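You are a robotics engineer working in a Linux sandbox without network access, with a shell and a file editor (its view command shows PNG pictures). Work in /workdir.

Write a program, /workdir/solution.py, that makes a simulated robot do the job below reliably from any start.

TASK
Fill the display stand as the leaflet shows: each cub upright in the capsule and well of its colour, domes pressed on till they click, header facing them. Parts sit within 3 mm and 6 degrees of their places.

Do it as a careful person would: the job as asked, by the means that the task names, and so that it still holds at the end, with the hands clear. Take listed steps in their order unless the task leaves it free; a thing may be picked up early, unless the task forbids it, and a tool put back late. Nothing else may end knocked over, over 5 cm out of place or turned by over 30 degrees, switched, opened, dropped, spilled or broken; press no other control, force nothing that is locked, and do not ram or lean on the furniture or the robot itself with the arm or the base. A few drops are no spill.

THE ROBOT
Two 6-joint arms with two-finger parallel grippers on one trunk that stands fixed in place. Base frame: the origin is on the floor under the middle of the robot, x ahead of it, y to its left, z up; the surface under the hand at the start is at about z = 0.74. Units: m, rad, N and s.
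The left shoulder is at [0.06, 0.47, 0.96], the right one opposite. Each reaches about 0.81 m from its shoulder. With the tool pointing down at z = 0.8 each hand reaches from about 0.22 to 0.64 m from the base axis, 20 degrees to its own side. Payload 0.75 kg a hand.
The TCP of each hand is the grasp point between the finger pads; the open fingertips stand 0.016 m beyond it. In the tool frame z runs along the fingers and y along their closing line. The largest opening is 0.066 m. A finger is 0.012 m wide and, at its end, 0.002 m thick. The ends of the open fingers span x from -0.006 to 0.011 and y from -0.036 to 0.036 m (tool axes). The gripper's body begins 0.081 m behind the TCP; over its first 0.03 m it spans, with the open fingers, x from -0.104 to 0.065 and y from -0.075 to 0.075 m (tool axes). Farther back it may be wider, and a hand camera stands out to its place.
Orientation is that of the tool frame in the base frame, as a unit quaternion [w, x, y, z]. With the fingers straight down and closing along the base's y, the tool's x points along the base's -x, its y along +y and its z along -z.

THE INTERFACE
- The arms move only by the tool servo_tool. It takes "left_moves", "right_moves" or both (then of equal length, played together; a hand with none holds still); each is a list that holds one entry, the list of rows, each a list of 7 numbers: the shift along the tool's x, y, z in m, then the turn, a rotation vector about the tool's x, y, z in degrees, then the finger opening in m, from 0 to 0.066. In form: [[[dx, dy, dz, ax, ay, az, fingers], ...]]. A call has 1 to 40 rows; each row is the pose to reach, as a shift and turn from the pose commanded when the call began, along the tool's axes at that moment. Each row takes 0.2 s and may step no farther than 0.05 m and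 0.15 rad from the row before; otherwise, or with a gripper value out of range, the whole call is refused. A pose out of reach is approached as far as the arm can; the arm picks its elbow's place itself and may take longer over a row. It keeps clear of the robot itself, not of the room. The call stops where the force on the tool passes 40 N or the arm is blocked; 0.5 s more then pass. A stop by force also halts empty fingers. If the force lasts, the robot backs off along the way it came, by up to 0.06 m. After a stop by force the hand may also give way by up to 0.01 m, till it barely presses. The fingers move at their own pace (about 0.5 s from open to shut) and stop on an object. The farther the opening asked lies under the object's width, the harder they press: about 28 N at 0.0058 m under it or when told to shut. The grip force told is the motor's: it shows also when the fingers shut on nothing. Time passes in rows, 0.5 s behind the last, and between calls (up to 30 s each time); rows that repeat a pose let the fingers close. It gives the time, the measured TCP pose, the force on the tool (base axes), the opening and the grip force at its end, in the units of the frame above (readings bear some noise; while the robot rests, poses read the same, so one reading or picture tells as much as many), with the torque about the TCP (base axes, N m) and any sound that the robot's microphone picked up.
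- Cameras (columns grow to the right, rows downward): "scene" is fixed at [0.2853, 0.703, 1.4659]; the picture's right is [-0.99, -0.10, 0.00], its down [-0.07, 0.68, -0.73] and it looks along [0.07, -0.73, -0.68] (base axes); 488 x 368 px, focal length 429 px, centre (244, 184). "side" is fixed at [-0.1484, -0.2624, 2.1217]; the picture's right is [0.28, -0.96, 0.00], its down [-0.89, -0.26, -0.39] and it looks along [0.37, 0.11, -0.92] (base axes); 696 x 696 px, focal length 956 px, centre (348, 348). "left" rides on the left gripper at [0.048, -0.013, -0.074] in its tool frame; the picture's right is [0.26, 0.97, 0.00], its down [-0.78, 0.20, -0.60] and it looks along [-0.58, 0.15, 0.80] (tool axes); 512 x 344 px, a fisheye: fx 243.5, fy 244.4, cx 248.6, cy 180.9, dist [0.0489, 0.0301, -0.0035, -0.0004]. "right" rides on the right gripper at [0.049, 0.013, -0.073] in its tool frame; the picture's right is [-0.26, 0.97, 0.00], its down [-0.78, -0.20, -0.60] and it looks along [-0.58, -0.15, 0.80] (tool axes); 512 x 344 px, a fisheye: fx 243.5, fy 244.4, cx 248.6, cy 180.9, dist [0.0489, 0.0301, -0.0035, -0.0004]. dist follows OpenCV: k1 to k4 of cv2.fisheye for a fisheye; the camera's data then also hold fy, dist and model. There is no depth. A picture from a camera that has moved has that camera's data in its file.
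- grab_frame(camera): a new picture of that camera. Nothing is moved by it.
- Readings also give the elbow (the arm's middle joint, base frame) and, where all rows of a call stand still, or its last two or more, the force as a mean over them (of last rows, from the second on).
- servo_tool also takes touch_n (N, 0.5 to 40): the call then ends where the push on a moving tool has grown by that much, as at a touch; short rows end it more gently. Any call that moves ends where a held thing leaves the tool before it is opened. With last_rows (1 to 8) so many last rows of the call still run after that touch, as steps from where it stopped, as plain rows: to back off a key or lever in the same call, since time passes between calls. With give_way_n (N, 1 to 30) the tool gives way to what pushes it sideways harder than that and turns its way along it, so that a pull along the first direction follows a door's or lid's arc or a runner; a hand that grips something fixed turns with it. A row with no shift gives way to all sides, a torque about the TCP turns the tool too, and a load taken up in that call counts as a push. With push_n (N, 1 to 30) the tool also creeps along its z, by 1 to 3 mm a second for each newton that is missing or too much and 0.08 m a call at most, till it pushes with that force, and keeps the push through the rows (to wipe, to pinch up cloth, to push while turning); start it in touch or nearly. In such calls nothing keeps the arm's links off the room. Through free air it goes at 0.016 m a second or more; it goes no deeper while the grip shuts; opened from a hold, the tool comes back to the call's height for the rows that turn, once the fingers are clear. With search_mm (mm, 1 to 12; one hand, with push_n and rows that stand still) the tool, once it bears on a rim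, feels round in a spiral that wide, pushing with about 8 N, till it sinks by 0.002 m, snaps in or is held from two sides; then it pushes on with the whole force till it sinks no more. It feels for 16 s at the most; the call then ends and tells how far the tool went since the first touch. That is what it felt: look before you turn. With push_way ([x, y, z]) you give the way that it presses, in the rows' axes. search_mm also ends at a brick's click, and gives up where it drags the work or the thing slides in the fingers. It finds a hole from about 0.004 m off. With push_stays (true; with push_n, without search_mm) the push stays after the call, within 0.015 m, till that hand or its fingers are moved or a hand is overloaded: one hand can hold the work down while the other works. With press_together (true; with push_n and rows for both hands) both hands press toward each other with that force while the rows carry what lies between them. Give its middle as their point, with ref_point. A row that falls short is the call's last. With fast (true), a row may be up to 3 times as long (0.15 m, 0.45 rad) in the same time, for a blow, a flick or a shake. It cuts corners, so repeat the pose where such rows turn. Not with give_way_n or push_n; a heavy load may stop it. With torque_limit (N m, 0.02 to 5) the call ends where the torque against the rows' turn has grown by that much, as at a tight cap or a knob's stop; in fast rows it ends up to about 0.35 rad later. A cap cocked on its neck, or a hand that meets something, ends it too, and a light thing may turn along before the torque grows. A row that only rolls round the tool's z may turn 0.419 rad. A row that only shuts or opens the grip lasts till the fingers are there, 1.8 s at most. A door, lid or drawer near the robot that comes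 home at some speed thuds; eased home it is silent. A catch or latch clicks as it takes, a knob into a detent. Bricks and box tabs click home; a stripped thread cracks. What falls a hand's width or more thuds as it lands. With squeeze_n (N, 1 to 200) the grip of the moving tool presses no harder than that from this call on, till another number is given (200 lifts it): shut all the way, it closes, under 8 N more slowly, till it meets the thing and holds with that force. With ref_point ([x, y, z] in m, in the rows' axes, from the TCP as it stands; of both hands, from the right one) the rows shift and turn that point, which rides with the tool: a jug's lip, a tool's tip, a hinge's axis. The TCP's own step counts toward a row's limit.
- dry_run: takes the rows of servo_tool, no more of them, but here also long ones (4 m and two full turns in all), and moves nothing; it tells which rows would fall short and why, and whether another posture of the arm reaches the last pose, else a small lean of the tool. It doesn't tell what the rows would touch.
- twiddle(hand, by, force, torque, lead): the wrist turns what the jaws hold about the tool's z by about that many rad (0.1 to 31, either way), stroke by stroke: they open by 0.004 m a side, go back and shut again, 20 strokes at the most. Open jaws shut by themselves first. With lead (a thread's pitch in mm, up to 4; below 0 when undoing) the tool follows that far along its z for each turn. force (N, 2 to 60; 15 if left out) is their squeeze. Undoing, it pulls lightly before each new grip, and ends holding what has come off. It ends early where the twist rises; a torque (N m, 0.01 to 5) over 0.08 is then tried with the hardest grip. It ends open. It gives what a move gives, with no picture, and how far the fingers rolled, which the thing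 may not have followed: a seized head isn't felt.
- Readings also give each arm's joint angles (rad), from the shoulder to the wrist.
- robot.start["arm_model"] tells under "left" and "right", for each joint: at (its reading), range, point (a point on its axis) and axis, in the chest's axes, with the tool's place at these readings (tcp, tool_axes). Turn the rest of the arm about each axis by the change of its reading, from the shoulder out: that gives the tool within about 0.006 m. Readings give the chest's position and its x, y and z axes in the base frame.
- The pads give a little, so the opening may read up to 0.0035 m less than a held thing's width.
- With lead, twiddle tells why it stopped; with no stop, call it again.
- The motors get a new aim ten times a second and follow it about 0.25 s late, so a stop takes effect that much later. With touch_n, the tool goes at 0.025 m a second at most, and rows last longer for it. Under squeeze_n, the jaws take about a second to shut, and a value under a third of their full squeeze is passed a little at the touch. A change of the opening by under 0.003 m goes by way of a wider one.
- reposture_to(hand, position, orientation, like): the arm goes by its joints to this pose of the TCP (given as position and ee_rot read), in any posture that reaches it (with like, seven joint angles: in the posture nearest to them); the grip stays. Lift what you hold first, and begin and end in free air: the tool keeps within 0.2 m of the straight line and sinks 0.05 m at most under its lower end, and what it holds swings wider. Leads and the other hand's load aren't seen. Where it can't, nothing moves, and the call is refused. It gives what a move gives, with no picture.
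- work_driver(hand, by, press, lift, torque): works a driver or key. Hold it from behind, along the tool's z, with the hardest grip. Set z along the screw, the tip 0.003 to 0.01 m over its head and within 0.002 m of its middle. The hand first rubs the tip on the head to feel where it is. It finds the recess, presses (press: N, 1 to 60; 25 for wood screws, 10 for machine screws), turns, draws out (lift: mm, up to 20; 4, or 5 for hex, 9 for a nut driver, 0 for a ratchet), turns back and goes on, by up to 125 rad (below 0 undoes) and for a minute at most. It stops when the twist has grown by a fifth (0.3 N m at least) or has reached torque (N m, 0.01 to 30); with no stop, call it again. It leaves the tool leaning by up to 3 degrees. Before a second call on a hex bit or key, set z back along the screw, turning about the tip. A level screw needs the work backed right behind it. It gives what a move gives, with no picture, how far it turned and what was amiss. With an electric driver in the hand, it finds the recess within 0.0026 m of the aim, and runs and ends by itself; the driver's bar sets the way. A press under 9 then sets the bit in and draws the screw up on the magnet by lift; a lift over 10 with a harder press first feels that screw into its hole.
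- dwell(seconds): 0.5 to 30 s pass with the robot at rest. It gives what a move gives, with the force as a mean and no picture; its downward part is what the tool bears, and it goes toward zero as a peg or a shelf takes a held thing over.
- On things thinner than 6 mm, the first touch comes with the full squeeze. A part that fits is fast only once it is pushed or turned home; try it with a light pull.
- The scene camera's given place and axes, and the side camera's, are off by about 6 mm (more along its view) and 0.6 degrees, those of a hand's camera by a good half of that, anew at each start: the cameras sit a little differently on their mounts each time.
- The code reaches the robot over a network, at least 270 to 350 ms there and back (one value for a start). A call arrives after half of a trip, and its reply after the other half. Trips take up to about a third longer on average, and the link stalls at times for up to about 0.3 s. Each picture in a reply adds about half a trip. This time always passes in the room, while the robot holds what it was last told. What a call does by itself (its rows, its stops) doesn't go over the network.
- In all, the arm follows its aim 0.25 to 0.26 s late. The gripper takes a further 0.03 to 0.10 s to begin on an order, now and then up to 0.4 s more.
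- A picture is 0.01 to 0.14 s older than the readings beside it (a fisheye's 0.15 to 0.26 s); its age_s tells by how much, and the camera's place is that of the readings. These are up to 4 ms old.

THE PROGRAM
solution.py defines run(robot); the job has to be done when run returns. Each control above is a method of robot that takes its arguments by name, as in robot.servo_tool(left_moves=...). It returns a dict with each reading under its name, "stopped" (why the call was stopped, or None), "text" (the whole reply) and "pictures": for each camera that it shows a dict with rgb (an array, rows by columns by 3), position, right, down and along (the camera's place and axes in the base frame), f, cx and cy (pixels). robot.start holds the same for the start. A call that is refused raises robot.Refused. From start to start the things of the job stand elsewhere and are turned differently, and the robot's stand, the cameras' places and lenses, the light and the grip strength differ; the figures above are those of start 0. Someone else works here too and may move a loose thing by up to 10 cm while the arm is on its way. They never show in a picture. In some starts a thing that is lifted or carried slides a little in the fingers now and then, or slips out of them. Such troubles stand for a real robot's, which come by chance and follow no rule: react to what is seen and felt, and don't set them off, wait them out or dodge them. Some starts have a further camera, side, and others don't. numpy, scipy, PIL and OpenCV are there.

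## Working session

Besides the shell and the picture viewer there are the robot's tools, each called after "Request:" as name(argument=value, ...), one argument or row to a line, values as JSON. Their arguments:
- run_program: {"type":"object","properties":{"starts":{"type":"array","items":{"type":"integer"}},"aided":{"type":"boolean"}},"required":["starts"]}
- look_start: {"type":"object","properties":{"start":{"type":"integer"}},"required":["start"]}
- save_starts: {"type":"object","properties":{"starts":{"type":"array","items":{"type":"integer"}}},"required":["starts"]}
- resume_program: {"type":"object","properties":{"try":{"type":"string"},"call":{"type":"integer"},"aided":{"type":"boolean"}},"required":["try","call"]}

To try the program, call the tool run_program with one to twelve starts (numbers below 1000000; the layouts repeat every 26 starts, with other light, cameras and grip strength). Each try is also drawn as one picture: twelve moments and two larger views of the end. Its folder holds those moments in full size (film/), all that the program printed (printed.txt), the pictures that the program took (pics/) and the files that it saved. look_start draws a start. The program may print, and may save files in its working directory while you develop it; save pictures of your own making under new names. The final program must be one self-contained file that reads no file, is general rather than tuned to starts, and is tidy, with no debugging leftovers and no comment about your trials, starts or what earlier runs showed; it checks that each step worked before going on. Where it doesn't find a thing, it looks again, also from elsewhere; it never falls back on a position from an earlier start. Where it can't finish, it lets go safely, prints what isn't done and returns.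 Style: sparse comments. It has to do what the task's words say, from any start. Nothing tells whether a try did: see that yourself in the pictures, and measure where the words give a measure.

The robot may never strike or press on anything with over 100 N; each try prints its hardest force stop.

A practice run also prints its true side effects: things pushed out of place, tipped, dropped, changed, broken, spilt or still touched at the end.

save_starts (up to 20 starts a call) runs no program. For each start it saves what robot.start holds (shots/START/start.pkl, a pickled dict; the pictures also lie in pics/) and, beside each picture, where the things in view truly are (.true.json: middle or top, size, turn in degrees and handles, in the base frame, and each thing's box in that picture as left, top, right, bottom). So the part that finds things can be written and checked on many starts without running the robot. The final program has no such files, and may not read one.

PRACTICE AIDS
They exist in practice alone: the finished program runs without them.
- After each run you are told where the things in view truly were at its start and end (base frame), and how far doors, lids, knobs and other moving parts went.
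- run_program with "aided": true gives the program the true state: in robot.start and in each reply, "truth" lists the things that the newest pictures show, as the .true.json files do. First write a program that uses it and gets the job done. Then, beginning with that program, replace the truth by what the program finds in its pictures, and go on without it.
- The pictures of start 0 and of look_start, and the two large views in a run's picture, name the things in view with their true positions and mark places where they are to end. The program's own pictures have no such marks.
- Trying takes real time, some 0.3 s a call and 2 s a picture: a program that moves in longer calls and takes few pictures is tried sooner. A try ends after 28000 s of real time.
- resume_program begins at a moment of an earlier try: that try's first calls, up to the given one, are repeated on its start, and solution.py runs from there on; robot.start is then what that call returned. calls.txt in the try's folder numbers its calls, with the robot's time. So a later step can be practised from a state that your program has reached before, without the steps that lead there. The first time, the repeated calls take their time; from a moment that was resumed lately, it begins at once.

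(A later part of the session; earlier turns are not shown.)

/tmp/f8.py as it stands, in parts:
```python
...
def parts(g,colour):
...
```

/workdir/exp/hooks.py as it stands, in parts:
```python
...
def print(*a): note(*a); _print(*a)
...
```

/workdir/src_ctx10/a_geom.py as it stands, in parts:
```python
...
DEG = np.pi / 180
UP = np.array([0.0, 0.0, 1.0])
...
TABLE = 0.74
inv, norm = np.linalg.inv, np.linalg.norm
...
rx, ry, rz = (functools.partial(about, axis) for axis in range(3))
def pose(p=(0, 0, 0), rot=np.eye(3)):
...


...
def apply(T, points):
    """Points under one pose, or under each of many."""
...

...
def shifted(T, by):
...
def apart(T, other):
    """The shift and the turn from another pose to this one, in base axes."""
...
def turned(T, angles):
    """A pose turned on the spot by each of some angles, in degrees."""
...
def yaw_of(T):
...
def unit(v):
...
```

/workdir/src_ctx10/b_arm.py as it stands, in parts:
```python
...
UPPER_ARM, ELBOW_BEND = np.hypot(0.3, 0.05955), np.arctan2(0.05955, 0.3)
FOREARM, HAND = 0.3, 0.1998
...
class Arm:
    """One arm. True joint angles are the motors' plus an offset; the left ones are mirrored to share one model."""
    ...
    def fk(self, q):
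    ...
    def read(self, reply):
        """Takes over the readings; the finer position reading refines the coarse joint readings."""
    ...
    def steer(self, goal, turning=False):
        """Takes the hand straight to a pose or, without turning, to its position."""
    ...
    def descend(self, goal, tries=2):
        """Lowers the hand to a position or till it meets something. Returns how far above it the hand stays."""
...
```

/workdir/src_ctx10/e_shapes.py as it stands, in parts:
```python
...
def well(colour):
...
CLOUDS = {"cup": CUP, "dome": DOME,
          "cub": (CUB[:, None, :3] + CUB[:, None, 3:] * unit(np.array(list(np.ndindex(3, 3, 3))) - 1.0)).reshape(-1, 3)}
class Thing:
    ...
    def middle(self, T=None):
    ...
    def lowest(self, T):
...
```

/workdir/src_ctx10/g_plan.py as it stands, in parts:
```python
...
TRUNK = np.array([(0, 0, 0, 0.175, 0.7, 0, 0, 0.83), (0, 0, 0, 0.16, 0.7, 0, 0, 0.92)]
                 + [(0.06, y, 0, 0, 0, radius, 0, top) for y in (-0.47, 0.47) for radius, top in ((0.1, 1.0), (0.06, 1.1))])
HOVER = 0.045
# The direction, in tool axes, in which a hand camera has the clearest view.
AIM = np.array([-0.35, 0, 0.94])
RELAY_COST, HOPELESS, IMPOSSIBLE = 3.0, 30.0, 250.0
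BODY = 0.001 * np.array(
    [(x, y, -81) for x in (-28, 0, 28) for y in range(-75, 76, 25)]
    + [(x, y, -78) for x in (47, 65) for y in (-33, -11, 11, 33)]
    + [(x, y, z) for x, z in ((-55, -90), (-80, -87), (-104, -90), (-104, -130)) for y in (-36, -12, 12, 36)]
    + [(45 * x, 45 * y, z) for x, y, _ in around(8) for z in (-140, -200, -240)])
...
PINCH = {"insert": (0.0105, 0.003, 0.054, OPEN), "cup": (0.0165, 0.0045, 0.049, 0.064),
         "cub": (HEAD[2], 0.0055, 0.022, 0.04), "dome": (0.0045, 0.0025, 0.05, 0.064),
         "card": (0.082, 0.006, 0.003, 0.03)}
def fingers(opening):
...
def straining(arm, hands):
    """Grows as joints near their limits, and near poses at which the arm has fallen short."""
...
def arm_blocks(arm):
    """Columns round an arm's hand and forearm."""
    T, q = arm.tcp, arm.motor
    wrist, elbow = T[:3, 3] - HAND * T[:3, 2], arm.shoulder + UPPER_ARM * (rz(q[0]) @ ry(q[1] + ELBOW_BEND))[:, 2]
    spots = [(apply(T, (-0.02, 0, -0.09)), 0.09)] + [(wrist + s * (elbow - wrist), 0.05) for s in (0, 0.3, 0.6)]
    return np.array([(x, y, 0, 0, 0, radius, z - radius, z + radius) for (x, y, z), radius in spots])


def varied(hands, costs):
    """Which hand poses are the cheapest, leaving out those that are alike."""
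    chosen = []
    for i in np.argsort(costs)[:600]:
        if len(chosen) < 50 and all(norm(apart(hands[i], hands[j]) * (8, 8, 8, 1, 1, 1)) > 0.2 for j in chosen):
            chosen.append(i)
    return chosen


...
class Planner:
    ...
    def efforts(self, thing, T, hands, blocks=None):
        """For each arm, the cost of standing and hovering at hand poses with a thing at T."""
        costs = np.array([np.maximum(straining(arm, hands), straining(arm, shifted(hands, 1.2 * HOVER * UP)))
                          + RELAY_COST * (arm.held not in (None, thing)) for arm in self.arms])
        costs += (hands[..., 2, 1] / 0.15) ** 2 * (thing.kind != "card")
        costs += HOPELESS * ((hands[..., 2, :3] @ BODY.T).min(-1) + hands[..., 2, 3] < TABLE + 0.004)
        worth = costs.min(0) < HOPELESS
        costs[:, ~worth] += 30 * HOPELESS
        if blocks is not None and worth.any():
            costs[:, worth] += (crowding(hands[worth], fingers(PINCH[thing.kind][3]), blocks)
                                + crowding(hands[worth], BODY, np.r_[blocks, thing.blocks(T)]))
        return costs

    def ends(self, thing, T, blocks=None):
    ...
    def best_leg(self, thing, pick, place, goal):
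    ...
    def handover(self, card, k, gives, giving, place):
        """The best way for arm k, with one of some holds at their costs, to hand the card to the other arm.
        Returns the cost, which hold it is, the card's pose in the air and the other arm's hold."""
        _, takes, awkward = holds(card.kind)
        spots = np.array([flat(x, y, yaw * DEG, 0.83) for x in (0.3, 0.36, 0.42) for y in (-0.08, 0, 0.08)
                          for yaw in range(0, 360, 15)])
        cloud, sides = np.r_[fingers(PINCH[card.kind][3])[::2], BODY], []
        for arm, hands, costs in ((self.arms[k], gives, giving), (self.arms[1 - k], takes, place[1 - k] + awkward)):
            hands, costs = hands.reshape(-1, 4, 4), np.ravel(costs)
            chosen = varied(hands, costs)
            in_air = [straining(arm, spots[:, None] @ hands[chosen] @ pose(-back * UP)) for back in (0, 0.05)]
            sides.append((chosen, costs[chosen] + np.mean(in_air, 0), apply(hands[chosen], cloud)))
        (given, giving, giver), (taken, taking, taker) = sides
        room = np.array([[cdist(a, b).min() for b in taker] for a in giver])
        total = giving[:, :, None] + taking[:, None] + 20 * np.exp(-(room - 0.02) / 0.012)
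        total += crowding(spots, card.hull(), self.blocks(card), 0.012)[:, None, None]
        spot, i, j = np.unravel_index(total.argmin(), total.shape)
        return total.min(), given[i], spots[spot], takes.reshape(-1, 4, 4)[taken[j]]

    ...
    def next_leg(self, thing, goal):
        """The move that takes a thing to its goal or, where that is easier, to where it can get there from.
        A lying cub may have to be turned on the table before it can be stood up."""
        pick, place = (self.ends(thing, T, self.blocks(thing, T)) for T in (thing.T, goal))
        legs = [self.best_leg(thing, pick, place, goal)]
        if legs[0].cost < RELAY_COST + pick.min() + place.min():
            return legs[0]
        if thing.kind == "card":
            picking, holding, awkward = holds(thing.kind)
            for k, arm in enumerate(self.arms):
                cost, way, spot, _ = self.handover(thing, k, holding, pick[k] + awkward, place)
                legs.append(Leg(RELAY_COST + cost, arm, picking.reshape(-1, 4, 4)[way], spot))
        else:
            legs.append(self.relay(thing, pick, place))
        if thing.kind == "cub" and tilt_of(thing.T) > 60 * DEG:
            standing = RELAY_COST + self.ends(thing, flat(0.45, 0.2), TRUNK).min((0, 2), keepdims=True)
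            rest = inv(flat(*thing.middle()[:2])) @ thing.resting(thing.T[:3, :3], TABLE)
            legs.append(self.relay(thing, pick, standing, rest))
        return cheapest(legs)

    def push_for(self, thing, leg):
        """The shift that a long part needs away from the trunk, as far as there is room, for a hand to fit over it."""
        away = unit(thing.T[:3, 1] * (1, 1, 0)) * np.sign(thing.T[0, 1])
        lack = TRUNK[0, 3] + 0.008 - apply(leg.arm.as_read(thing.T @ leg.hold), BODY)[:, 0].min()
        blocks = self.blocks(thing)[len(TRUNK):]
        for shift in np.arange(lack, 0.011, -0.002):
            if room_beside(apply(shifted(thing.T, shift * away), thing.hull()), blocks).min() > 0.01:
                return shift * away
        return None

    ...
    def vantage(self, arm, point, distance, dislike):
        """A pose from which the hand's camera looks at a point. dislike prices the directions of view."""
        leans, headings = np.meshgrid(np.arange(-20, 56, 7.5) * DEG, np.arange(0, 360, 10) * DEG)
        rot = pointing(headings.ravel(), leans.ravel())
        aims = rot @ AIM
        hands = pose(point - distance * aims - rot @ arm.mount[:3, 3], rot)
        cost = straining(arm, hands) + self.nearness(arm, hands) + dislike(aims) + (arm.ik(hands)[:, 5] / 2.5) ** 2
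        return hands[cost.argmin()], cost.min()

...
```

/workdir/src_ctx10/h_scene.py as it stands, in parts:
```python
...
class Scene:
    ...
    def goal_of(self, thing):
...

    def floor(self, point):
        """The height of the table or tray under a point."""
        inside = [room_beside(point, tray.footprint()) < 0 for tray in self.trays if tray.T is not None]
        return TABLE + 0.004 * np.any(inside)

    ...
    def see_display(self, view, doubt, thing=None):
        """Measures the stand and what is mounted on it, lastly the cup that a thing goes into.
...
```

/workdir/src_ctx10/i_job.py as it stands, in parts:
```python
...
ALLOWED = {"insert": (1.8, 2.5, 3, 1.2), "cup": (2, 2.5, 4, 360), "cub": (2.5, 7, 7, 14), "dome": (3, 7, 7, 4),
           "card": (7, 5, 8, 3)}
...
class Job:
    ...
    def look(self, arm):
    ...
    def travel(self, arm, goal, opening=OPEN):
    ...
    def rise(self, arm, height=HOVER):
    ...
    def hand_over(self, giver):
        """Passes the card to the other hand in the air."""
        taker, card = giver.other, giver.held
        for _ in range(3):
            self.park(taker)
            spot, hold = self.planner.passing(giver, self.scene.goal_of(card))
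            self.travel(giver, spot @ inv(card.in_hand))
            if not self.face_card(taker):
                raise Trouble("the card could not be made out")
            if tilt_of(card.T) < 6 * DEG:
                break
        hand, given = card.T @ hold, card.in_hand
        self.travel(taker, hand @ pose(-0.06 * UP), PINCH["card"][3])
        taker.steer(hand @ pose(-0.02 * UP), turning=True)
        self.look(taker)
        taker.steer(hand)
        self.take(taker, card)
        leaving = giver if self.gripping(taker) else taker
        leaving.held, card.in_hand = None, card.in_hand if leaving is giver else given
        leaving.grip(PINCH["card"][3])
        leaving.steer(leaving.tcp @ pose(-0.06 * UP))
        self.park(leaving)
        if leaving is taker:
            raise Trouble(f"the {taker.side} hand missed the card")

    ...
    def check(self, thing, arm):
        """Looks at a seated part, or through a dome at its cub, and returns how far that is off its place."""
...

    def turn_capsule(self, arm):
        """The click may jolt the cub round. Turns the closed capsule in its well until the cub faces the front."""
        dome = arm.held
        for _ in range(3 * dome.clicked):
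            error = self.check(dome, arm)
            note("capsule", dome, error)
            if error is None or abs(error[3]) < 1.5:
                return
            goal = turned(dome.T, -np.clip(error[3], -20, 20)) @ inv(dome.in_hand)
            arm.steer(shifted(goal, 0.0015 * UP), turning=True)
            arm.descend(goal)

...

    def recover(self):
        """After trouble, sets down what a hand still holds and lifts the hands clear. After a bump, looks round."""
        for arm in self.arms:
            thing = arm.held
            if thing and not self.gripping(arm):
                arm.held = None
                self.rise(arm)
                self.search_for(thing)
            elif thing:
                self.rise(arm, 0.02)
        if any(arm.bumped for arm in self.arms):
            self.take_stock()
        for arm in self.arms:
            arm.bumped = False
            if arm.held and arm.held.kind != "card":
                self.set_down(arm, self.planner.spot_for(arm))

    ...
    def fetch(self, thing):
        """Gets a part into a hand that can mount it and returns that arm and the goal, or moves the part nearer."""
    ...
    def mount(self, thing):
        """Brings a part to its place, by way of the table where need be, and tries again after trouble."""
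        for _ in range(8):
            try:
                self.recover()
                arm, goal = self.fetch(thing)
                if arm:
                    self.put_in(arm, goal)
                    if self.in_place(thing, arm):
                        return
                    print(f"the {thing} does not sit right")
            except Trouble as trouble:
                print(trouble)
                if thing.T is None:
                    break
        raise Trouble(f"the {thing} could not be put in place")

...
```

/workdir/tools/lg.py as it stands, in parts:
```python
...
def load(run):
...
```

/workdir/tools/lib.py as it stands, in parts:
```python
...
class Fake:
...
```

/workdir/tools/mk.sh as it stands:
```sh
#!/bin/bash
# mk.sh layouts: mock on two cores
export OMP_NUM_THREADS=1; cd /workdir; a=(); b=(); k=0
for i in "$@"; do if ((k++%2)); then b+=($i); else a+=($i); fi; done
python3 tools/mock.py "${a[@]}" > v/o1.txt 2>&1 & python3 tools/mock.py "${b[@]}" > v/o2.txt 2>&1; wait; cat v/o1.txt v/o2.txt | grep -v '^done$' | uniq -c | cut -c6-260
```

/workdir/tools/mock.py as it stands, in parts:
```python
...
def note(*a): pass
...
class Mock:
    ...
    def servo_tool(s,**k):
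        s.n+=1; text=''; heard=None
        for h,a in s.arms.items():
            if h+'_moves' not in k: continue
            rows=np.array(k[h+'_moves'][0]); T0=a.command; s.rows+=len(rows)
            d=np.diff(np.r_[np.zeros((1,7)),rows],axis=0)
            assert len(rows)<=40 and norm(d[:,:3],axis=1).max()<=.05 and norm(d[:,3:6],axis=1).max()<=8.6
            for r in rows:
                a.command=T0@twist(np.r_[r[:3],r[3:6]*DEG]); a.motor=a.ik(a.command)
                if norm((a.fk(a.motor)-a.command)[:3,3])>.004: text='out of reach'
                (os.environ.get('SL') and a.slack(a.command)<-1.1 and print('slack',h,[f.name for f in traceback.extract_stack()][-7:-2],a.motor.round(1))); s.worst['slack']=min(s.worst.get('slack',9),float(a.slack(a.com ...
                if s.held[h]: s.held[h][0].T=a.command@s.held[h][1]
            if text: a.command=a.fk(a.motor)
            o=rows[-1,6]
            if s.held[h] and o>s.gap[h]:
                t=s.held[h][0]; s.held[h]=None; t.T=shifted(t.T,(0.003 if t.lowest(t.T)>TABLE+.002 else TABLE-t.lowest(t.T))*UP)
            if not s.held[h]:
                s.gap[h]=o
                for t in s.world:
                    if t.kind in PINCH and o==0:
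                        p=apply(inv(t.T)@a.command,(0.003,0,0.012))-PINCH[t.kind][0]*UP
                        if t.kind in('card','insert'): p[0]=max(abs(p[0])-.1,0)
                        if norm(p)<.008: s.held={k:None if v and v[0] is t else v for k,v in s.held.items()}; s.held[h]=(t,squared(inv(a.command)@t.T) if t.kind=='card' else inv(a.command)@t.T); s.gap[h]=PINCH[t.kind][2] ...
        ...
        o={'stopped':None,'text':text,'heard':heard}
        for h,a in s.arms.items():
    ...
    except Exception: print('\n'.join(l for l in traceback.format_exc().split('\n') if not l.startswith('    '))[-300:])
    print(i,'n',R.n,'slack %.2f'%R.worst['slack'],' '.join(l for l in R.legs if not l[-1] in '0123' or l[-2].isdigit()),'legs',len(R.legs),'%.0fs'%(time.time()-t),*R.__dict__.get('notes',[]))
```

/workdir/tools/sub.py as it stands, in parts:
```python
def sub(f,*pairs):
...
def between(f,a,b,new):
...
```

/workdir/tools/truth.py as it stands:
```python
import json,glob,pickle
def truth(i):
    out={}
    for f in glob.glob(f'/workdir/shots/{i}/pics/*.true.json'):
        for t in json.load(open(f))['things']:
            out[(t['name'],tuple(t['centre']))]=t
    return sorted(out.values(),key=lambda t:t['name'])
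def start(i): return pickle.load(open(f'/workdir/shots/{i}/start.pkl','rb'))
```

```bash
cd /workdir && export OMP_NUM_THREADS=1 && ls tools && cat tools/mock_more.py 2>/dev/null; WHY=1 tools/mk.sh 17 22 23 9 12 21
```

```text
calls.py
cards.py
crop.py
cubs.py
depth.py
domez.py
drift.py
edge.py
fine.py
fit0.py
flow.py
gapz.py
held.py
ims.py
joints.py
joints6.py
kin0.py
lg.py
lib.py
map.py
mk.sh
mock.py
mock_more.py
mont.py
moved.py
moves.py
over.py
pickmiss.py
reboth.py
recheck.py
refind.py
refit.py
reins.py
rel.py
rep.py
rises.py
series.py
slid.py
slides.py
slidn.py
slips.py
st0.py
steers.py
story.py
sub.py
sum.py
through.py
truth.py
vis0.py
yawang.py
yaws.py
zoom.py
_push=Job.push
def push(s,arm,thing,shift):
    w=R.true(thing); _push(s,arm,thing,shift); w.T=shifted(w.T,shift); R.legs.append('push%s%.0f9'%(arm.side[0],1000*norm(shift)))
Job.push=push
_take=Job.take
def take(s,arm,thing):
    _take(s,arm,thing)
    if not s.gripping(arm): print('miss',thing,R.true(thing).T[:3,3],thing.T[:3,3],arm.tcp[:3,3],arm.gap,R.held[arm.side] and str(R.held[arm.side][0]))
Job.take=take
_rel=Job.release
def rel(s,arm,*a):
    t=arm.held; w=(R.held[arm.side] or [0])[0]; _rel(s,arm,*a)
    if os.environ.get('REL'): print('rel',t,arm.side,t.T[:3,3],w,w.T[:3,3],R.held[arm.side] and str(R.held[arm.side][0]))
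Job.release=rel
_ho=Job.hand_over
def ho(s,g): R.legs.append('pass%s99'%g.side[0]); _ho(s,g)
Job.hand_over=ho
if os.environ.get('PH'): PINCH['card']=(float(os.environ['PH']),)+PINCH['card'][1:]
if os.environ.get('CARD'):
    def run(robot):
        job=Job(robot); S=job.scene; S.find(None,S.things)
        for t in S.parts[:-1]: t.T=S.goal_of(t); t.mounted=True
        try: job.mount(S.card)
        except Trouble as t: print(t)
 1   pink cub at [0.734 0.187 0.758] pick 540 place 0 | lean 60 slack 0.73 strain 1 fing 305 body 232 holder 46 card 68
 1   card at [0.663 0.146 0.801] pick 0 place 0 | lean -35 slack 0.27 strain 1 fing 0 body 0 holder -24 pink cub 69
 1   pink cub at [0.734 0.187 0.758] pick 6 place 0 | lean -45 slack -0.04 strain 2 fing 0 body 0 holder 46 yellow cub 186
 1 17 n 459 slack -0.59 pcubL552 carL17 pcubL17 passl99 pcubR6 passr99 bcubL10 passl99 bcubL4 ycubL4 pdomR6 passr99 legs 19 34s 60/0 -45/10 -22/0 -22/0 -45/10 -30/0 -30/0
 1   yellow dome at [0.593 0.065 0.755] pick 97 place 0 | lean -22 slack -0.89 strain 5 fing 0 body 91 stand 54 insert 60
 1 23 n 344 slack -0.81 bcupR4 ydomL97 legs 12 15s -22/90 -30/0 -15/0
 1   yellow cub at [0.59  0.051 0.758] pick 5 place 0 | lean 53 slack 0.60 strain 1 fing 0 body 0 card 81 stand 94
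 1 12 n 350 slack -0.65 ycubR20 legs 12 14s 15/0 -38/0 53/20 -15/0
 1   yellow cub at [0.764 0.267 0.758] pick 8 place 1 | lean 45 slack -0.38 strain 3 fing 0 body 4 holder 124 card 146
 1   card at [0.615 0.273 0.801] pick 0 place 0 | lean 20 slack 0.28 strain 1 fing 0 body 0 holder -24 cub tray 68
 1 22 n 417 slack -0.64 insR6 ycupR6 pcubL5 bcubL5 ycubL24 ycubL4 ydomR8 ydomL4 carL27 passl99 legs 16 25s -38/80 -38/80 45/90 -38/90
 1   pink cub at [0.63  0.001 0.758] pick 5 place 0 | lean 53 slack 0.74 strain 1 fing 0 body 4 stand 71 insert 100
 1   card at [0.643 0.186 0.801] pick 0 place 0 | lean 5 slack -0.58 strain 4 fing 0 body 0 holder -25 cub tray 118
 1 9 n 372 slack -0.51 pcubR20 ycubL4 carL27 passl99 legs 14 17s 53/30 -22/0 -38/0 -22/0 -22/0
 1 21 n 345 slack -0.88 ycubL4 ydomR8 legs 12 16s -30/0 -38/0 -15/0 -22/0
```

```bash
cd /workdir && export OMP_NUM_THREADS=1 && cat > tools/meet.py <<'E'
# meet.py RUNglob: distance between the two arms at calls where they are near
exec(open('/workdir/tools/lib.py').read())
def fore(a):
    T,q=a.tcp,a.motor+a.offset
    w,e=T[:3,3]-HAND*T[:3,2],a.shoulder+UPPER_ARM*(rz(q[0])@ry(q[1]+ELBOW_BEND))[:,2]
    return np.array([w+s*(e-w) for s in np.linspace(0,1,13)])
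lim=float(sys.argv[2]) if len(sys.argv)>2 else .07
for r in sorted(glob.glob('/workdir/runs/'+sys.argv[1])):
    run=r.split('/')[-1]; L=load(run); A={h:Arm(Fake(L[0]['start']),h) for h in('left','right')}
    for e in L:
        if e['k']=='pic': A[e['h']].offset=e['off']
        if e['k']=='call':
            for a in A.values(): a.read(e['o'])
            l,r_=A.values(); P,Q=(apply(a.tcp,BODY) for a in (l,r_)); D=cdist(P,Q); i,j=np.unravel_index(D.argmin(),D.shape)
            f=min(cdist(fore(l),Q).min(),cdist(fore(r_),P).min())
            t=e['o']['text']; say=[s for s in t.split('\n') if 'other arm' in s or 'leant' in s]
            if D.min()<lim or say and D.min()<.15:
                print(run[4:],e['n'],e['who'][-2][:6],e['who'][-1][:6],'d %.0f'%(D.min()*1000),(BODY[i]*1000).round().astype(int),(BODY[j]*1000).round().astype(int),'fore %.0f'%(f*1000),'F %.0f %.0f'%tuple(norm(e['o'][h+'_force']) for h in A),(e['o']['stopped'] or '')[:18],'MEET'*('other arm' in t))
E
python3 tools/meet.py '036_start17' .06 | head -70
```

```text
start17 188 travel follow d 47 [ 65  33 -78] [ 65 -11 -78] fore 165 F 2 14  
start17 189 steer steer d 44 [ 65 -11 -78] [ 65  11 -78] fore 148 F 3 5  
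start17 191 steer steer d 54 [ 65 -33 -78] [ 65  33 -78] fore 134 F 3 5  
start17 192 take grip d 55 [ 65 -33 -78] [ 65  33 -78] fore 133 F 1 2  
start17 193 hand_o grip d 55 [ 65 -33 -78] [ 65  33 -78] fore 133 F 5 3  
start17 231 travel follow d 7 [ 65  33 -78] [-104   36 -130] fore 129 F 13 5  
start17 232 steer steer d 3 [ 65  33 -78] [-104   36 -130] fore 128 F 19 12  
start17 234 steer steer d 6 [ 65  11 -78] [-104   12 -130] fore 127 F 29 19  
start17 235 take grip d 6 [ 65  11 -78] [-104   12 -130] fore 127 F 27 20  
start17 236 hand_o grip d 6 [ 65  11 -78] [-104   12 -130] fore 127 F 27 21  
start17 237 steer steer d 9 [ 65  33 -78] [-104   36 -130] fore 121 F 13 8  
start17 267 travel follow d 23 [-28 -25 -81] [-104   36 -130] fore 74 F 15 19  
start17 268 travel grip d 22 [-28 -25 -81] [-104   36 -130] fore 74 F 13 17  
start17 269 hand_o travel d 22 [-28 -25 -81] [-104   36 -130] fore 72 F 24 14  
start17 270 travel follow d 12 [-80  12 -87] [ -32   32 -240] fore 63 F 24 13  MEET
start17 271 travel grip d 11 [-80  12 -87] [ -32   32 -240] fore 63 F 24 13  
start17 272 hand_o travel d 9 [-80  12 -87] [ -32   32 -240] fore 60 F 13 12  
start17 273 travel follow d 39 [-80  12 -87] [ -45    0 -240] fore 97 F 9 5 stopped in row 28  MEET
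start17 274 travel grip d 39 [-80  12 -87] [ -45    0 -240] fore 97 F 8 5  
start17 275 hand_o travel d 50 [-80  12 -87] [ -45    0 -240] fore 108 F 6 5  
start17 276 steer steer d 37 [-80  12 -87] [ -45    0 -240] fore 95 F 4 6  
start17 277 steer steer d 36 [-80  12 -87] [ -45    0 -240] fore 94 F 4 7  
start17 324 travel follow d 47 [-104  -12  -90] [ -45    0 -240] fore 97 F 35 23  MEET
start17 325 travel grip d 47 [-104  -12  -90] [ -45    0 -240] fore 97 F 34 24  
start17 326 hand_o travel d 44 [-104  -12  -90] [ -45    0 -240] fore 92 F 29 23  
start17 327 travel follow d 39 [-104  -12  -90] [ -45    0 -240] fore 88 F 5 6 stopped in row 25  MEET
start17 328 travel grip d 39 [-104  -12  -90] [ -45    0 -240] fore 88 F 7 4  
start17 329 hand_o travel d 57 [-104  -12  -90] [ -45    0 -240] fore 104 F 13 5  
start17 330 travel follow d 43 [-104  -12  -90] [ -45    0 -240] fore 89 F 29 19  
start17 331 travel grip d 42 [-104  -12  -90] [ -45    0 -240] fore 88 F 27 19  
start17 332 hand_o travel d 40 [-104  -12  -90] [ -45    0 -240] fore 84 F 22 17  
start17 333 steer steer d 43 [-104  -12  -90] [ -45    0 -240] fore 88 F 24 37  
start17 334 steer steer d 42 [-104  -12  -90] [ -45    0 -240] fore 88 F 9 3 stopped in row 3 ( MEET
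start17 383 travel follow d 22 [-80  12 -87] [ -45    0 -240] fore 77 F 23 17  MEET
start17 384 travel grip d 22 [-80  12 -87] [ -45    0 -240] fore 77 F 23 17  
start17 385 hand_o travel d 21 [-80  12 -87] [ -45    0 -240] fore 73 F 12 14  
start17 386 travel follow d 16 [-80  12 -87] [ -45    0 -240] fore 67 F 22 12  MEET
start17 387 travel grip d 16 [-80  12 -87] [ -45    0 -240] fore 67 F 19 12  
start17 388 hand_o travel d 15 [-80  12 -87] [ -45    0 -240] fore 64 F 10 11  
start17 389 travel follow d 17 [-80  12 -87] [ -45    0 -240] fore 68 F 21 13  MEET
start17 390 travel grip d 17 [-80  12 -87] [ -45    0 -240] fore 68 F 21 14  
start17 391 hand_o travel d 16 [-80  36 -87] [ -32  -32 -240] fore 65 F 9 11  
start17 392 steer steer d 16 [-80 -12 -87] [ -32   32 -240] fore 64 F 14 24  
start17 393 steer steer d 17 [-80 -12 -87] [ -32   32 -240] fore 64 F 13 23  MEET
start17 394 travel follow d 14 [-80 -12 -87] [ -32   32 -240] fore 65 F 14 19  MEET
start17 395 travel grip d 14 [-80 -12 -87] [ -32   32 -240] fore 66 F 14 18  
start17 396 park travel d 13 [-80 -12 -87] [ -32   32 -240] fore 64 F 13 11  
start17 401 travel follow d 12 [-80 -36 -87] [-104   36 -130] fore 105 F 12 6  
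start17 402 steer steer d 16 [-28 -50 -81] [-104   36  -90] fore 90 F 12 6  
start17 404 steer steer d 11 [-55  36 -90] [-104  -36  -90] fore 91 F 12 7  
start17 405 take grip d 12 [-55  36 -90] [-104  -36  -90] fore 91 F 9 6  
start17 406 hand_o grip d 11 [-55  36 -90] [-104  -36  -90] fore 91 F 9 7  
start17 407 steer steer d 13 [-55  36 -90] [-104  -36  -90] fore 86 F 2 4 stopped in row 11  MEET
start17 408 travel follow d 6 [-104   12  -90] [-104  -36 -130] fore 109 F 3 7 stopped in row 9 ( MEET
start17 409 travel grip d 6 [-104   12  -90] [-104  -36 -130] fore 109 F 2 7  
start17 410 park travel d 6 [-104   12  -90] [-104  -36 -130] fore 109 F 7 27  
start17 651 steer steer d 58 [-104   36  -90] [ 65  33 -78] fore 187 F 11 6  
```

```bash
cd /workdir && export OMP_NUM_THREADS=1 && python3 tools/meet.py '03[45]*' .2 | grep " take " | head -40
```

```text
start13 382 take grip d 78 [ 65  33 -78] [ 65 -33 -78] fore 205 F 6 4  
start16 385 take grip d 87 [ 65  33 -78] [ 65 -33 -78] fore 218 F 6 3  
start9 412 take grip d 77 [ 65 -33 -78] [ 65  33 -78] fore 148 F 6 11  
start20 72 take grip d 69 [ 65 -33 -78] [ 65  33 -78] fore 135 F 9 13  
start22 76 take grip d 19 [  45    0 -140] [-104   12  -90] fore 67 F 4 9  
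start22 174 take grip d 96 [-104  -36  -90] [-104   36 -130] fore 218 F 1 2  
start5 72 take grip d 42 [  45    0 -140] [-104  -12  -90] fore 112 F 6 12  
start9 61 take grip d 67 [ 65 -33 -78] [ 65  33 -78] fore 134 F 7 8  
```

```bash
cd /workdir && export OMP_NUM_THREADS=1 && cat tools/sub.py && cat > /tmp/p1.py <<'E'
import sys; sys.path.insert(0,'/workdir/tools')
from sub import *
sub('/workdir/src/g_plan.py',
('RELAY_COST, HOPELESS, IMPOSSIBLE = 3.0, 30.0, 250.0','RELAY_COST, PASSING_COST, HOPELESS, IMPOSSIBLE = 3.0, 8.0, 30.0, 250.0'),
('+ RELAY_COST * (arm.held not in (None, thing))','+ PASSING_COST * (arm.held not in (None, thing))'),
('(wrist + s * (elbow - wrist), 0.05) for s','(wrist + s * (elbow - wrist), 0.07) for s'),
('''    """Which hand poses are the cheapest, leaving out those that are alike."""
    chosen = []
    for i in np.argsort(costs)[:600]:
        if len(chosen) < 50 and all(norm(apart(hands[i], hands[j]) * (8, 8, 8, 1, 1, 1)) > 0.2 for j in chosen):
            chosen.append(i)
    return chosen
''','''    """Which hand poses are the cheapest, leaving out those that are alike."""
    chosen, costs = [], np.array(costs, float)
    while len(chosen) < 160 and costs.min() < np.inf:
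        chosen.append(costs.argmin())
        costs[norm((hands - hands[chosen[-1]]) * (0.7, 0.7, 0.7, 9), axis=(1, 2)) < 0.2] = np.inf
    return chosen
'''),
('''        cloud, sides = np.r_[fingers(PINCH[card.kind][3])[::2], BODY], []
''','''        profile, sides = np.unique(np.r_[fingers(0)[::4], BODY] * (1, 0, 1), axis=0), []
'''),
('''            in_air = [straining(arm, spots[:, None] @ hands[chosen] @ pose(-back * UP)) for back in (0, 0.05)]
            sides.append((chosen, costs[chosen] + np.mean(in_air, 0), apply(hands[chosen], cloud)))
        (given, giving, giver), (taken, taking, taker) = sides
        room = np.array([[cdist(a, b).min() for b in taker] for a in giver])
        total = giving[:, :, None] + taking[:, None] + 20 * np.exp(-(room - 0.02) / 0.012)
''','''            in_air = spots[:, None] @ hands[chosen]
            strain = (straining(arm, in_air) + straining(arm, in_air @ STAND_OFF)) / 2
            sides.append((chosen, costs[chosen] + strain, apply(hands[chosen], np.r_[profile, apply(STAND_OFF, profile)]),
                          arm.sign * (in_air[..., 1, 3] - HAND * in_air[..., 1, 2])))
        (given, giving, giver, giver_aside), (taken, taking, taker, taker_aside) = sides
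        room = np.array([[cdist(a, b).min() for b in taker] for a in giver])
        total = giving[:, :, None] + taking[:, None] + 20 * np.exp(-(room - 0.04) / 0.012)
        total += 20 * np.exp(-(giver_aside[:, :, None] + taker_aside[:, None] - 0.15) / 0.04)
'''),
('''        """The best way for arm k, with one of some holds at their costs, to hand the card to the other arm.
        Returns''','''        """The best way for arm k, with one of some holds at their costs, to hand the card to the other arm,
        each wrist keeping to its own side. Returns'''),
('''HOVER = 0.045
''','''HOVER = 0.045
STAND_OFF = pose(-0.06 * UP)
'''),
('''        """The move that takes a thing to its goal or, where that is easier, to where it can get there from.
''','''        """The move that takes a thing to its goal or, if that is easier or it isn't due, to where it can get there from.
'''),
('''        legs = [self.best_leg(thing, pick, place, goal)]
        if legs[0].cost <''','''        legs = [self.best_leg(thing, pick, place, goal)] * (not self.scene.before(thing))
        if legs and legs[0].cost <'''),
('''    def push_for(self''','''    def hemmed_in(self, thing):
        """True if a loose part will be much harder to pick once the parts before it are mounted."""
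        if thing.T is None or thing.mounted or thing.kind not in CLOUDS:
            return False
        before = self.scene.before(thing)
        later = [other.blocks(self.scene.goal_of(other) if other in before else None)
                 for other in self.scene.things if other.T is not None and other is not thing]
        now, then = (self.ends(thing, thing.T, blocks).min()
                     for blocks in (self.blocks(thing), np.concatenate([TRUNK] + later)))
        return then > 1.5 * now + 15

    def push_for(self'''),
)
sub('/workdir/src/h_scene.py',
('''    def floor(self, point):''','''    def before(self, thing):
        """The parts that are yet to be mounted before one is due."""
        return [part for part in self.parts[:self.parts.index(thing)] if not part.mounted]

    def floor(self, point):'''))
sub('/workdir/src/i_job.py',
('''        self.travel(taker, hand @ pose(-0.06 * UP), PINCH["card"][3])
        taker.steer(hand @ pose(-0.02 * UP), turning=True)
        self.look(taker)
''','''        self.travel(taker, hand @ STAND_OFF, PINCH["card"][3])
        taker.steer(hand @ pose(-0.02 * UP), turning=True)
'''),
('leaving.steer(leaving.tcp @ pose(-0.06 * UP))','leaving.steer(leaving.tcp @ STAND_OFF)'),
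('''            elif thing:
                self.rise(arm, 0.02)''','''            elif thing and thing.lowest(thing.T) < TABLE + 0.08:
                self.rise(arm, 0.02)'''),
('''                self.recover()
                arm, goal = self.fetch(thing)
''','''                self.recover()
                while hemmed_in:
                    self.fetch(hemmed_in.pop())
                arm, goal = self.fetch(thing)
'''),
('''        """Brings a part to its place, by way of the table where need be, and tries again after trouble."""
''','''        """Brings a part to its place, by way of the table where need be, and tries again after trouble.
        Parts that the filled display would hem in are moved out first."""
        hemmed_in = [part for part in self.scene.parts if self.planner.hemmed_in(part)]
'''),
)
E
python3 /tmp/p1.py; cat >> tools/mock_more.py <<'E'
def _fore(a):
    T,q=a.fk(a.motor),a.motor
    w,e=T[:3,3]-HAND*T[:3,2],a.shoulder+UPPER_ARM*(rz(q[0])@ry(q[1]+ELBOW_BEND))[:,2]
    return np.array([w+s*(e-w) for s in np.linspace(0,1,13)])
def arms_near(s):
    l,r=s.arms.values(); P,Q=(apply(a.fk(a.motor),BODY) for a in (l,r)); who=[f.name for f in traceback.extract_stack()][-8:-4]
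    s.worst['d']=min(s.worst.get('d',(9,)),(cdist(P,Q).min(),who)); s.worst['f']=min(s.worst.get('f',(9,)),(min(cdist(_fore(l),Q).min(),cdist(_fore(r),P).min()),who))
E
python3 - <<'E'
import sys; sys.path.insert(0,'/workdir/tools')
from sub import *
sub('/workdir/tools/mock.py',("                if s.held[h]: s.held[h][0].T=","                arms_near(s)\n                if s.held[h]: s.held[h][0].T="),
("'slack %.2f'%R.worst['slack'],","'slack %.2f'%R.worst['slack'],*['%s %.0f %s'%(k,R.worst[k][0]*1000,'/'.join(w[:5] for w in R.worst[k][1])) for k,l in (('d',.08),('f',.15)) if R.worst[k][0]<l],"))
E
tools/mk.sh 17 22 23 9 12 5 4 7 13 16 20
```

```text
def sub(f,*pairs):
    s=open(f).read()
    for a,b in pairs:
        assert s.count(a)==1,(f,a,s.count(a))
        s=s.replace(a,b)
    open(f,'w').write(s)
def between(f,a,b,new):
    s=open(f).read(); i=s.index(a); j=s.index(b,i) if b else len(s)
    open(f,'w').write(s[:i]+new+s[j:])
 1 17 n 442 slack -0.59 d 45 put_i/bring/look_/trave f 116 hand_/face_/look_/trave pcubL552 carL21 pcubL27 passl99 pcubR16 passr99 bcubL20 passl99 bcubL4 ycubL4 pdomR16 passr99 passl99 legs 20 39s 60/0 -45/10 -22/0 -22/0 -45/10 -30/0 -30/0
 1 23 n 358 slack 0.27 f 122 run/mount/put_i/line_ ydomL5 bcupR4 legs 13 19s -22/90 -30/0 -15/0
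 1 12 n 350 slack -0.65 f 126 <modu/run/mount/put_i ycubR20 legs 12 16s 15/0 -38/0 53/20 -15/0
 1 4 n 398 slack 0.94 d 78 hand_/face_/look_/trave f 121 <modu/run/mount/put_i pcupR4 pcubL11 bdomR5 ydomR4 carL7 passl99 legs 15 24s 15/50 -15/0 -22/0
 1 13 n 374 slack 0.15 f 146 explo/surve/park/trave pcubL7 pcubL4 carL6 passl99 legs 13 22s -22/0 -38/10 -30/0 -22/0
 1 20 n 379 slack -0.78 f 131 run/mount/put_i/line_ pcubL7 ycubL4 carL20 legs 13 25s -30/90 -22/0 -30/0 -22/0 -22/0
 1 22 n 417 slack -0.64 d 59 <modu/run/mount/put_i f 128 hand_/face_/look_/trave insR6 ycupR6 pcubL5 bcubL5 ycubL24 ycubL4 ydomR8 ydomL4 carL17 passl99 legs 16 29s -38/80 -38/80 45/90 -38/90
 1 9 n 371 slack -0.56 d 78 hand_/face_/look_/trave f 117 hand_/face_/look_/trave pcubR20 ycubL4 carL30 passl99 legs 14 20s 53/30 -22/0 -38/0 -22/0 -22/0
 1 5 n 357 slack 0.07 d 71 hand_/face_/look_/trave f 114 hand_/face_/look_/trave insL5 bcubL4 ycubL4 carL17 passl99 legs 13 25s 7/0 -30/80 -30/80
 1 7 n 366 slack -0.40 d 79 run/finis/park/trave f 127 <modu/run/mount/put_i carL6 passl99 legs 13 23s -22/0 -22/0 -22/0 -30/10
 1 16 n 363 slack 0.26 f 128 run/mount/put_i/line_ insR315 pushr179 bcubL4 carL6 passl99 legs 14 24s -22/0 -38/90 -15/0
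```

```bash
cd /workdir && export OMP_NUM_THREADS=1 && cat >> tools/mock_more.py <<'E'
if os.environ.get('HO'):
    _h=Planner.handover
    def h(s,card,k,gives,giving,place):
        r=_h(s,card,k,gives,giving,place); g=gives.reshape(-1,4,4)[r[1]]; t=r[3]; A,B=s.arms[k],s.arms[1-k]
        d=lambda H:'x %.0f lean %.0f head %d'%(H[0,3]*1000,np.degrees(np.arctan2(-H[2,0],-H[2,2])),H[1,1]<0)
        w=lambda H:(r[2]@H)[1,3]-HAND*(r[2]@H)[1,2]
        print('   ho',A.side,'cost %.0f'%r[0],'give',d(g),'%.0f'%np.ravel(giving)[r[1]],'take',d(t),'placemin %.0f'%place[1-k].min(),'yaw %.0f'%np.degrees(yaw_of(r[2])),'strain %.0f %.0f'%(straining(A,r[2]@g),straining(B,r[2]@t)),'room %.0f'%(1000*cdist(apply(g,BODY),apply(t,BODY)).min()),'dy %.0f'%(1000*A.sign*(w(g)-w(t))))
        return r
    Planner.handover=h
E
CARD=1 HO=1 WHY=1 tools/mk.sh 20 22 9 5 17 4
```

```text
 1    ho left cost 17 give x -62 lean 10 head 1 13 take x 94 lean 55 head 1 placemin 0 yaw -90 strain 0 0 room 103 dy 285
 1    ho right cost 55 give x 50 lean -10 head 0 52 take x -64 lean 55 head 0 placemin 0 yaw -90 strain 0 0 room 92 dy 312
 1   card at [0.646 0.246 0.801] pick 0 place 0 | lean -20 slack 0.05 strain 2 fing 0 body 0 holder -25 leaflet 170
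 1 20 n 34 slack -0.78 carL20 legs 1 5s
 1    ho left cost 27 give x -61 lean 15 head 1 22 take x 94 lean 60 head 1 placemin 0 yaw -90 strain 0 0 room 100 dy 277
 1    ho right cost 62 give x 50 lean -10 head 0 59 take x -83 lean -40 head 1 placemin 0 yaw -90 strain 0 0 room 84 dy 296
 1   card at [0.643 0.186 0.801] pick 0 place 0 | lean 15 slack -0.83 strain 5 fing 0 body 0 holder -25 cub tray 118
 1    ho left cost 5 give x -61 lean 15 head 1 0 take x 94 lean 60 head 1 placemin 0 yaw -90 strain 0 0 room 100 dy 277
 1 9 n 44 slack -0.56 d 78 hand_/face_/look_/trave f 117 hand_/face_/look_/trave carL30 passl99 legs 2 5s
 1    ho left cost 18 give x -94 lean 60 head 0 15 take x 75 lean 20 head 0 placemin 0 yaw -90 strain 0 0 room 95 dy 274
 1    ho right cost 54 give x -53 lean -40 head 1 52 take x 67 lean -25 head 0 placemin 0 yaw 90 strain 0 0 room 94 dy 333
 1   card at [0.663 0.146 0.801] pick 0 place 0 | lean 60 slack -0.32 strain 3 fing 0 body 0 holder -24 cub tray 138
 1    ho left cost 3 give x -94 lean 60 head 0 0 take x 75 lean 20 head 0 placemin 0 yaw -90 strain 0 0 room 95 dy 274
 1 17 n 45 slack -0.31 d 45 put_i/bring/look_/trave f 130 mount/put_i/lower/sink carL21 passl99 legs 2 8s
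 1    ho left cost 14 give x 80 lean -10 head 0 11 take x -77 lean 35 head 0 placemin 0 yaw 90 strain 0 0 room 87 dy 306
 1    ho right cost 94 give x 50 lean -10 head 0 47 take x -78 lean 40 head 0 placemin 42 yaw -90 strain 0 0 room 74 dy 291
 1   card at [0.615 0.273 0.801] pick 0 place 0 | lean -10 slack 0.54 strain 1 fing 0 body 0 holder -24 cub tray 68
 1    ho left cost 3 give x 80 lean -10 head 0 0 take x -77 lean 35 head 0 placemin 0 yaw 90 strain 0 0 room 87 dy 306
 1 22 n 45 slack 0.77 d 59 <modu/run/mount/put_i f 128 hand_/face_/look_/trave carL17 passl99 legs 2 5s
 1    ho left cost 14 give x 93 lean 5 head 0 7 take x -92 lean 35 head 0 placemin 0 yaw 90 strain 0 0 room 95 dy 282
 1    ho right cost 106 give x 50 lean -10 head 0 47 take x -76 lean 30 head 0 placemin 42 yaw -90 strain 0 0 room 53 dy 261
 1   card at [0.561 0.296 0.801] pick 0 place 0 | lean 5 slack 0.45 strain 1 fing 0 body 0 holder -24 cub tray 101
 1    ho left cost 7 give x 93 lean 5 head 0 0 take x -92 lean 35 head 0 placemin 0 yaw 90 strain 0 0 room 95 dy 282
 1 5 n 45 slack 0.42 d 71 hand_/face_/look_/trave f 114 hand_/face_/look_/trave carL17 passl99 legs 2 6s
 1    ho left cost 4 give x -36 lean -20 head 1 1 take x 94 lean 50 head 1 placemin 1 yaw -90 strain 0 0 room 107 dy 352
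 1    ho right cost 88 give x -36 lean -20 head 1 43 take x 98 lean -45 head 0 placemin 42 yaw 90 strain 0 0 room 109 dy 344
 1    ho left cost 4 give x -36 lean -20 head 1 0 take x 94 lean 50 head 1 placemin 1 yaw -90 strain 0 0 room 107 dy 352
 1 4 n 44 slack 1.01 d 78 hand_/face_/look_/trave f 121 hand_/face_/look_/trave carL7 passl99 legs 2 6s
```

```bash
cd /workdir && export OMP_NUM_THREADS=1 && cat > /tmp/p2.py <<'E'
import sys; sys.path.insert(0,'/workdir/tools')
from sub import *
sub('/workdir/src/g_plan.py',
('(room - 0.04) / 0.012','(room - 0.03) / 0.01'),
('- 0.15) / 0.04)','- 0.12) / 0.03)'),
('''    spots = [(apply(T, (-0.02, 0, -0.09)), 0.09)] + [(wrist + s * (elbow - wrist), 0.07) for s in (0, 0.3, 0.6)]
''','''    spots = [(apply(T, (0.01, 0, -0.09)), 0.09), (apply(T, (-0.07, 0, -0.11)), 0.075)]
    spots += [(wrist + s * (elbow - wrist), 0.07) for s in (0, 0.3, 0.6)]
'''),
('np.arange(-20, 56, 7.5)','np.arange(-42.5, 56, 7.5)'),
)
between('/workdir/src/i_job.py','    def turn_capsule(self, arm):','    def recover(self):','''    def looks_down(self, arm, thing):
        """Only a steep view shows how a cub is turned."""
        return unit((arm.tcp @ arm.mount)[:3, 3] - thing.middle())[2] > np.cos(40 * DEG)

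    def swivel(self, arm, degrees):
        """Turns the closed capsule in its well."""
        goal = turned(arm.held.T, np.clip(degrees, -20, 20)) @ inv(arm.held.in_hand)
        arm.steer(shifted(goal, 0.0015 * UP), turning=True)
        arm.descend(goal)

    def turn_capsule(self, arm):
        """The click may jolt the cub round. Turns it back to the front, if the hand's camera sees it well enough."""
        for _ in range(3 * (arm.held.clicked and self.looks_down(arm, arm.held))):
            error = self.check(arm.held, arm)
            note("capsule", arm.held, error)
            if error is None or abs(error[3]) < 1.5:
                return
            self.swivel(arm, -error[3])

    def inspect(self, thing, arm):
        """Checks a part that has been let go and returns how far it is off its place."""
        seat = self.scene.goal_of(thing)
        if thing.kind in ("cub", "dome") and not self.looks_down(arm, thing):
            self.travel(arm, self.planner.vantage(arm, thing.middle(), 0.15, lambda aims: 30 * (1 + aims[:, 2]))[0])
            self.scene.see_display(self.look(arm), 12)
        error = self.check(thing, arm)
        note("placed", thing, error if error is not None else np.zeros(1))
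        thing.mounted = thing.clicked if thing.kind == "dome" else error is not None and all(abs(error) < ALLOWED[thing.kind])
        if thing.mounted or error is None:
            thing.T = self.scene.goal_of(thing)
        return error

''')
E
python3 /tmp/p2.py; CARD=1 HO=1 tools/mk.sh 20 22 9 5 17 4 2>&1 | head -0; python3 tools/yawang.py '036*' | head -50; cat tools/yawang.py
```

```text
cub 0 10 21 rms 0.7 max 1.6 | side max 1.3 tilt max 2.7 dist 0.15
cub 10 20 1 rms 1.5 max 1.5 | side max 1.3 tilt max 1.7 dist 0.15
cub 20 30 3 rms 0.7 max 1.1 | side max 1.2 tilt max 2.7 dist 0.14
dome 0 10 29 rms 0.8 max 1.7 | side max 2.8 tilt max 2.6 dist 0.15
dome 10 20 22 rms 0.9 max 1.7 | side max 1.3 tilt max 3.0 dist 0.15
dome 20 30 2 rms 1.3 max 1.6 | side max 0.6 tilt max 4.6 dist 0.10
dome 40 50 1 rms 2.5 max 2.5 | side max 1.3 tilt max 4.8 dist 0.13
dome 50 90 11 rms 86.3 max 168.3 | side max 3.5 tilt max 6.5 dist 0.12
exec(open('/workdir/tools/lib.py').read())
R=[]
for run in sorted(r.split('/')[-1] for p in sys.argv[1:] for r in glob.glob('/workdir/runs/'+p) if glob.glob(r+'/log.pkl')):
    L=load(run); last={}; A={h:Arm(Fake(L[0]['start']),h) for h in('left','right')}
    for e in L:
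        if e['k']=='pic': last.update({t['name']:t for t in e['truth'] or []}); p=e
        if e['k']=='note' and ('dome [' in e['text'] or 'cub [' in e['text']):
            c=e['text'].split()[1]; x=e['text'].split('[')[1].strip(']').split()
            if len(x)<2: continue
            y=wrap((last[c+' cub']['yaw']-last['display stand']['yaw'])*DEG)/DEG
            d=(A[p['h']].fk(p['q']+p['off'])@A[p['h']].mount)[:3,3]-p['state'][5+COLOURS.index(c)][2][:3,3]-.02*UP
            R.append((np.arccos(unit(d)[2])/DEG,norm(d),float(x[-1])-y,'dome' in e['text'],float(x[0]),float(x[2])))
R=np.array(R)
for dm in(0,1):
  for a,b in((0,10),(10,20),(20,30),(30,40),(40,50),(50,90)):
    s=R[(R[:,0]>=a)&(R[:,0]<b)&(R[:,3]==dm)]
    if len(s): print('dome' if dm else 'cub',a,b,len(s),'rms %.1f max %.1f | side max %.1f tilt max %.1f dist %.2f'%(np.sqrt((s[:,2]**2).mean()),abs(s[:,2]).max(),s[:,4].max(),s[:,5].max(),s[:,1].max()))
```

```bash
cd /workdir && export OMP_NUM_THREADS=1 && cat > /tmp/t.py <<'E'
exec(open('/workdir/tools/lib.py').read())
L=load('036_start22'); last=None
for e in L:
    if e['k']=='pic':
        n=e['n']
        for t in e['truth'] or []:
            if t['name']=='blue capsule cup':
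                s=(tuple(np.round(np.array(t['centre'])*1000)),round(t['tilt']))
                if last is None or norm(np.subtract(s[0],last[0]))>1.5 or abs(s[1]-last[1])>1: print(n,e['tag'],*map(int,s[0]),s[1]); last=s
    if e['k']=='note' and 'blue' in e['text']: print('   ',n,e['text'])
E
python3 /tmp/t.py | head -60
```

```text
4 survey 615 -161 751 0
127 pick 614 -161 796 1
131 see_both 566 -15 810 2
134 see_both 566 -12 790 1
138 see_both 566 -11 781 2
141 see_both 567 -11 769 1
145 check 566 -12 765 0
    145 placed blue cup [0.1 0.  0.9 0. ]
251 see_both 568 -13 765 0
258 check 566 -15 765 0
    258 placed blue cub [ 0.6  1.4  0.8 23. ]
    258 the blue cub does not sit right
289 see_both 567 -14 766 2
296 check 566 -14 765 0
    296 placed blue cub [1.3 1.1 1.  0.1]
353 check 564 -16 765 0
409 see_both 566 -14 766 1
    411 capsule blue dome [0.2 2.  1.1 0.5]
    415 placed blue dome [0.4 2.7 0.6 0.3]
474 see_both 567 -15 765 0
594 pick 568 -14 767 5
```

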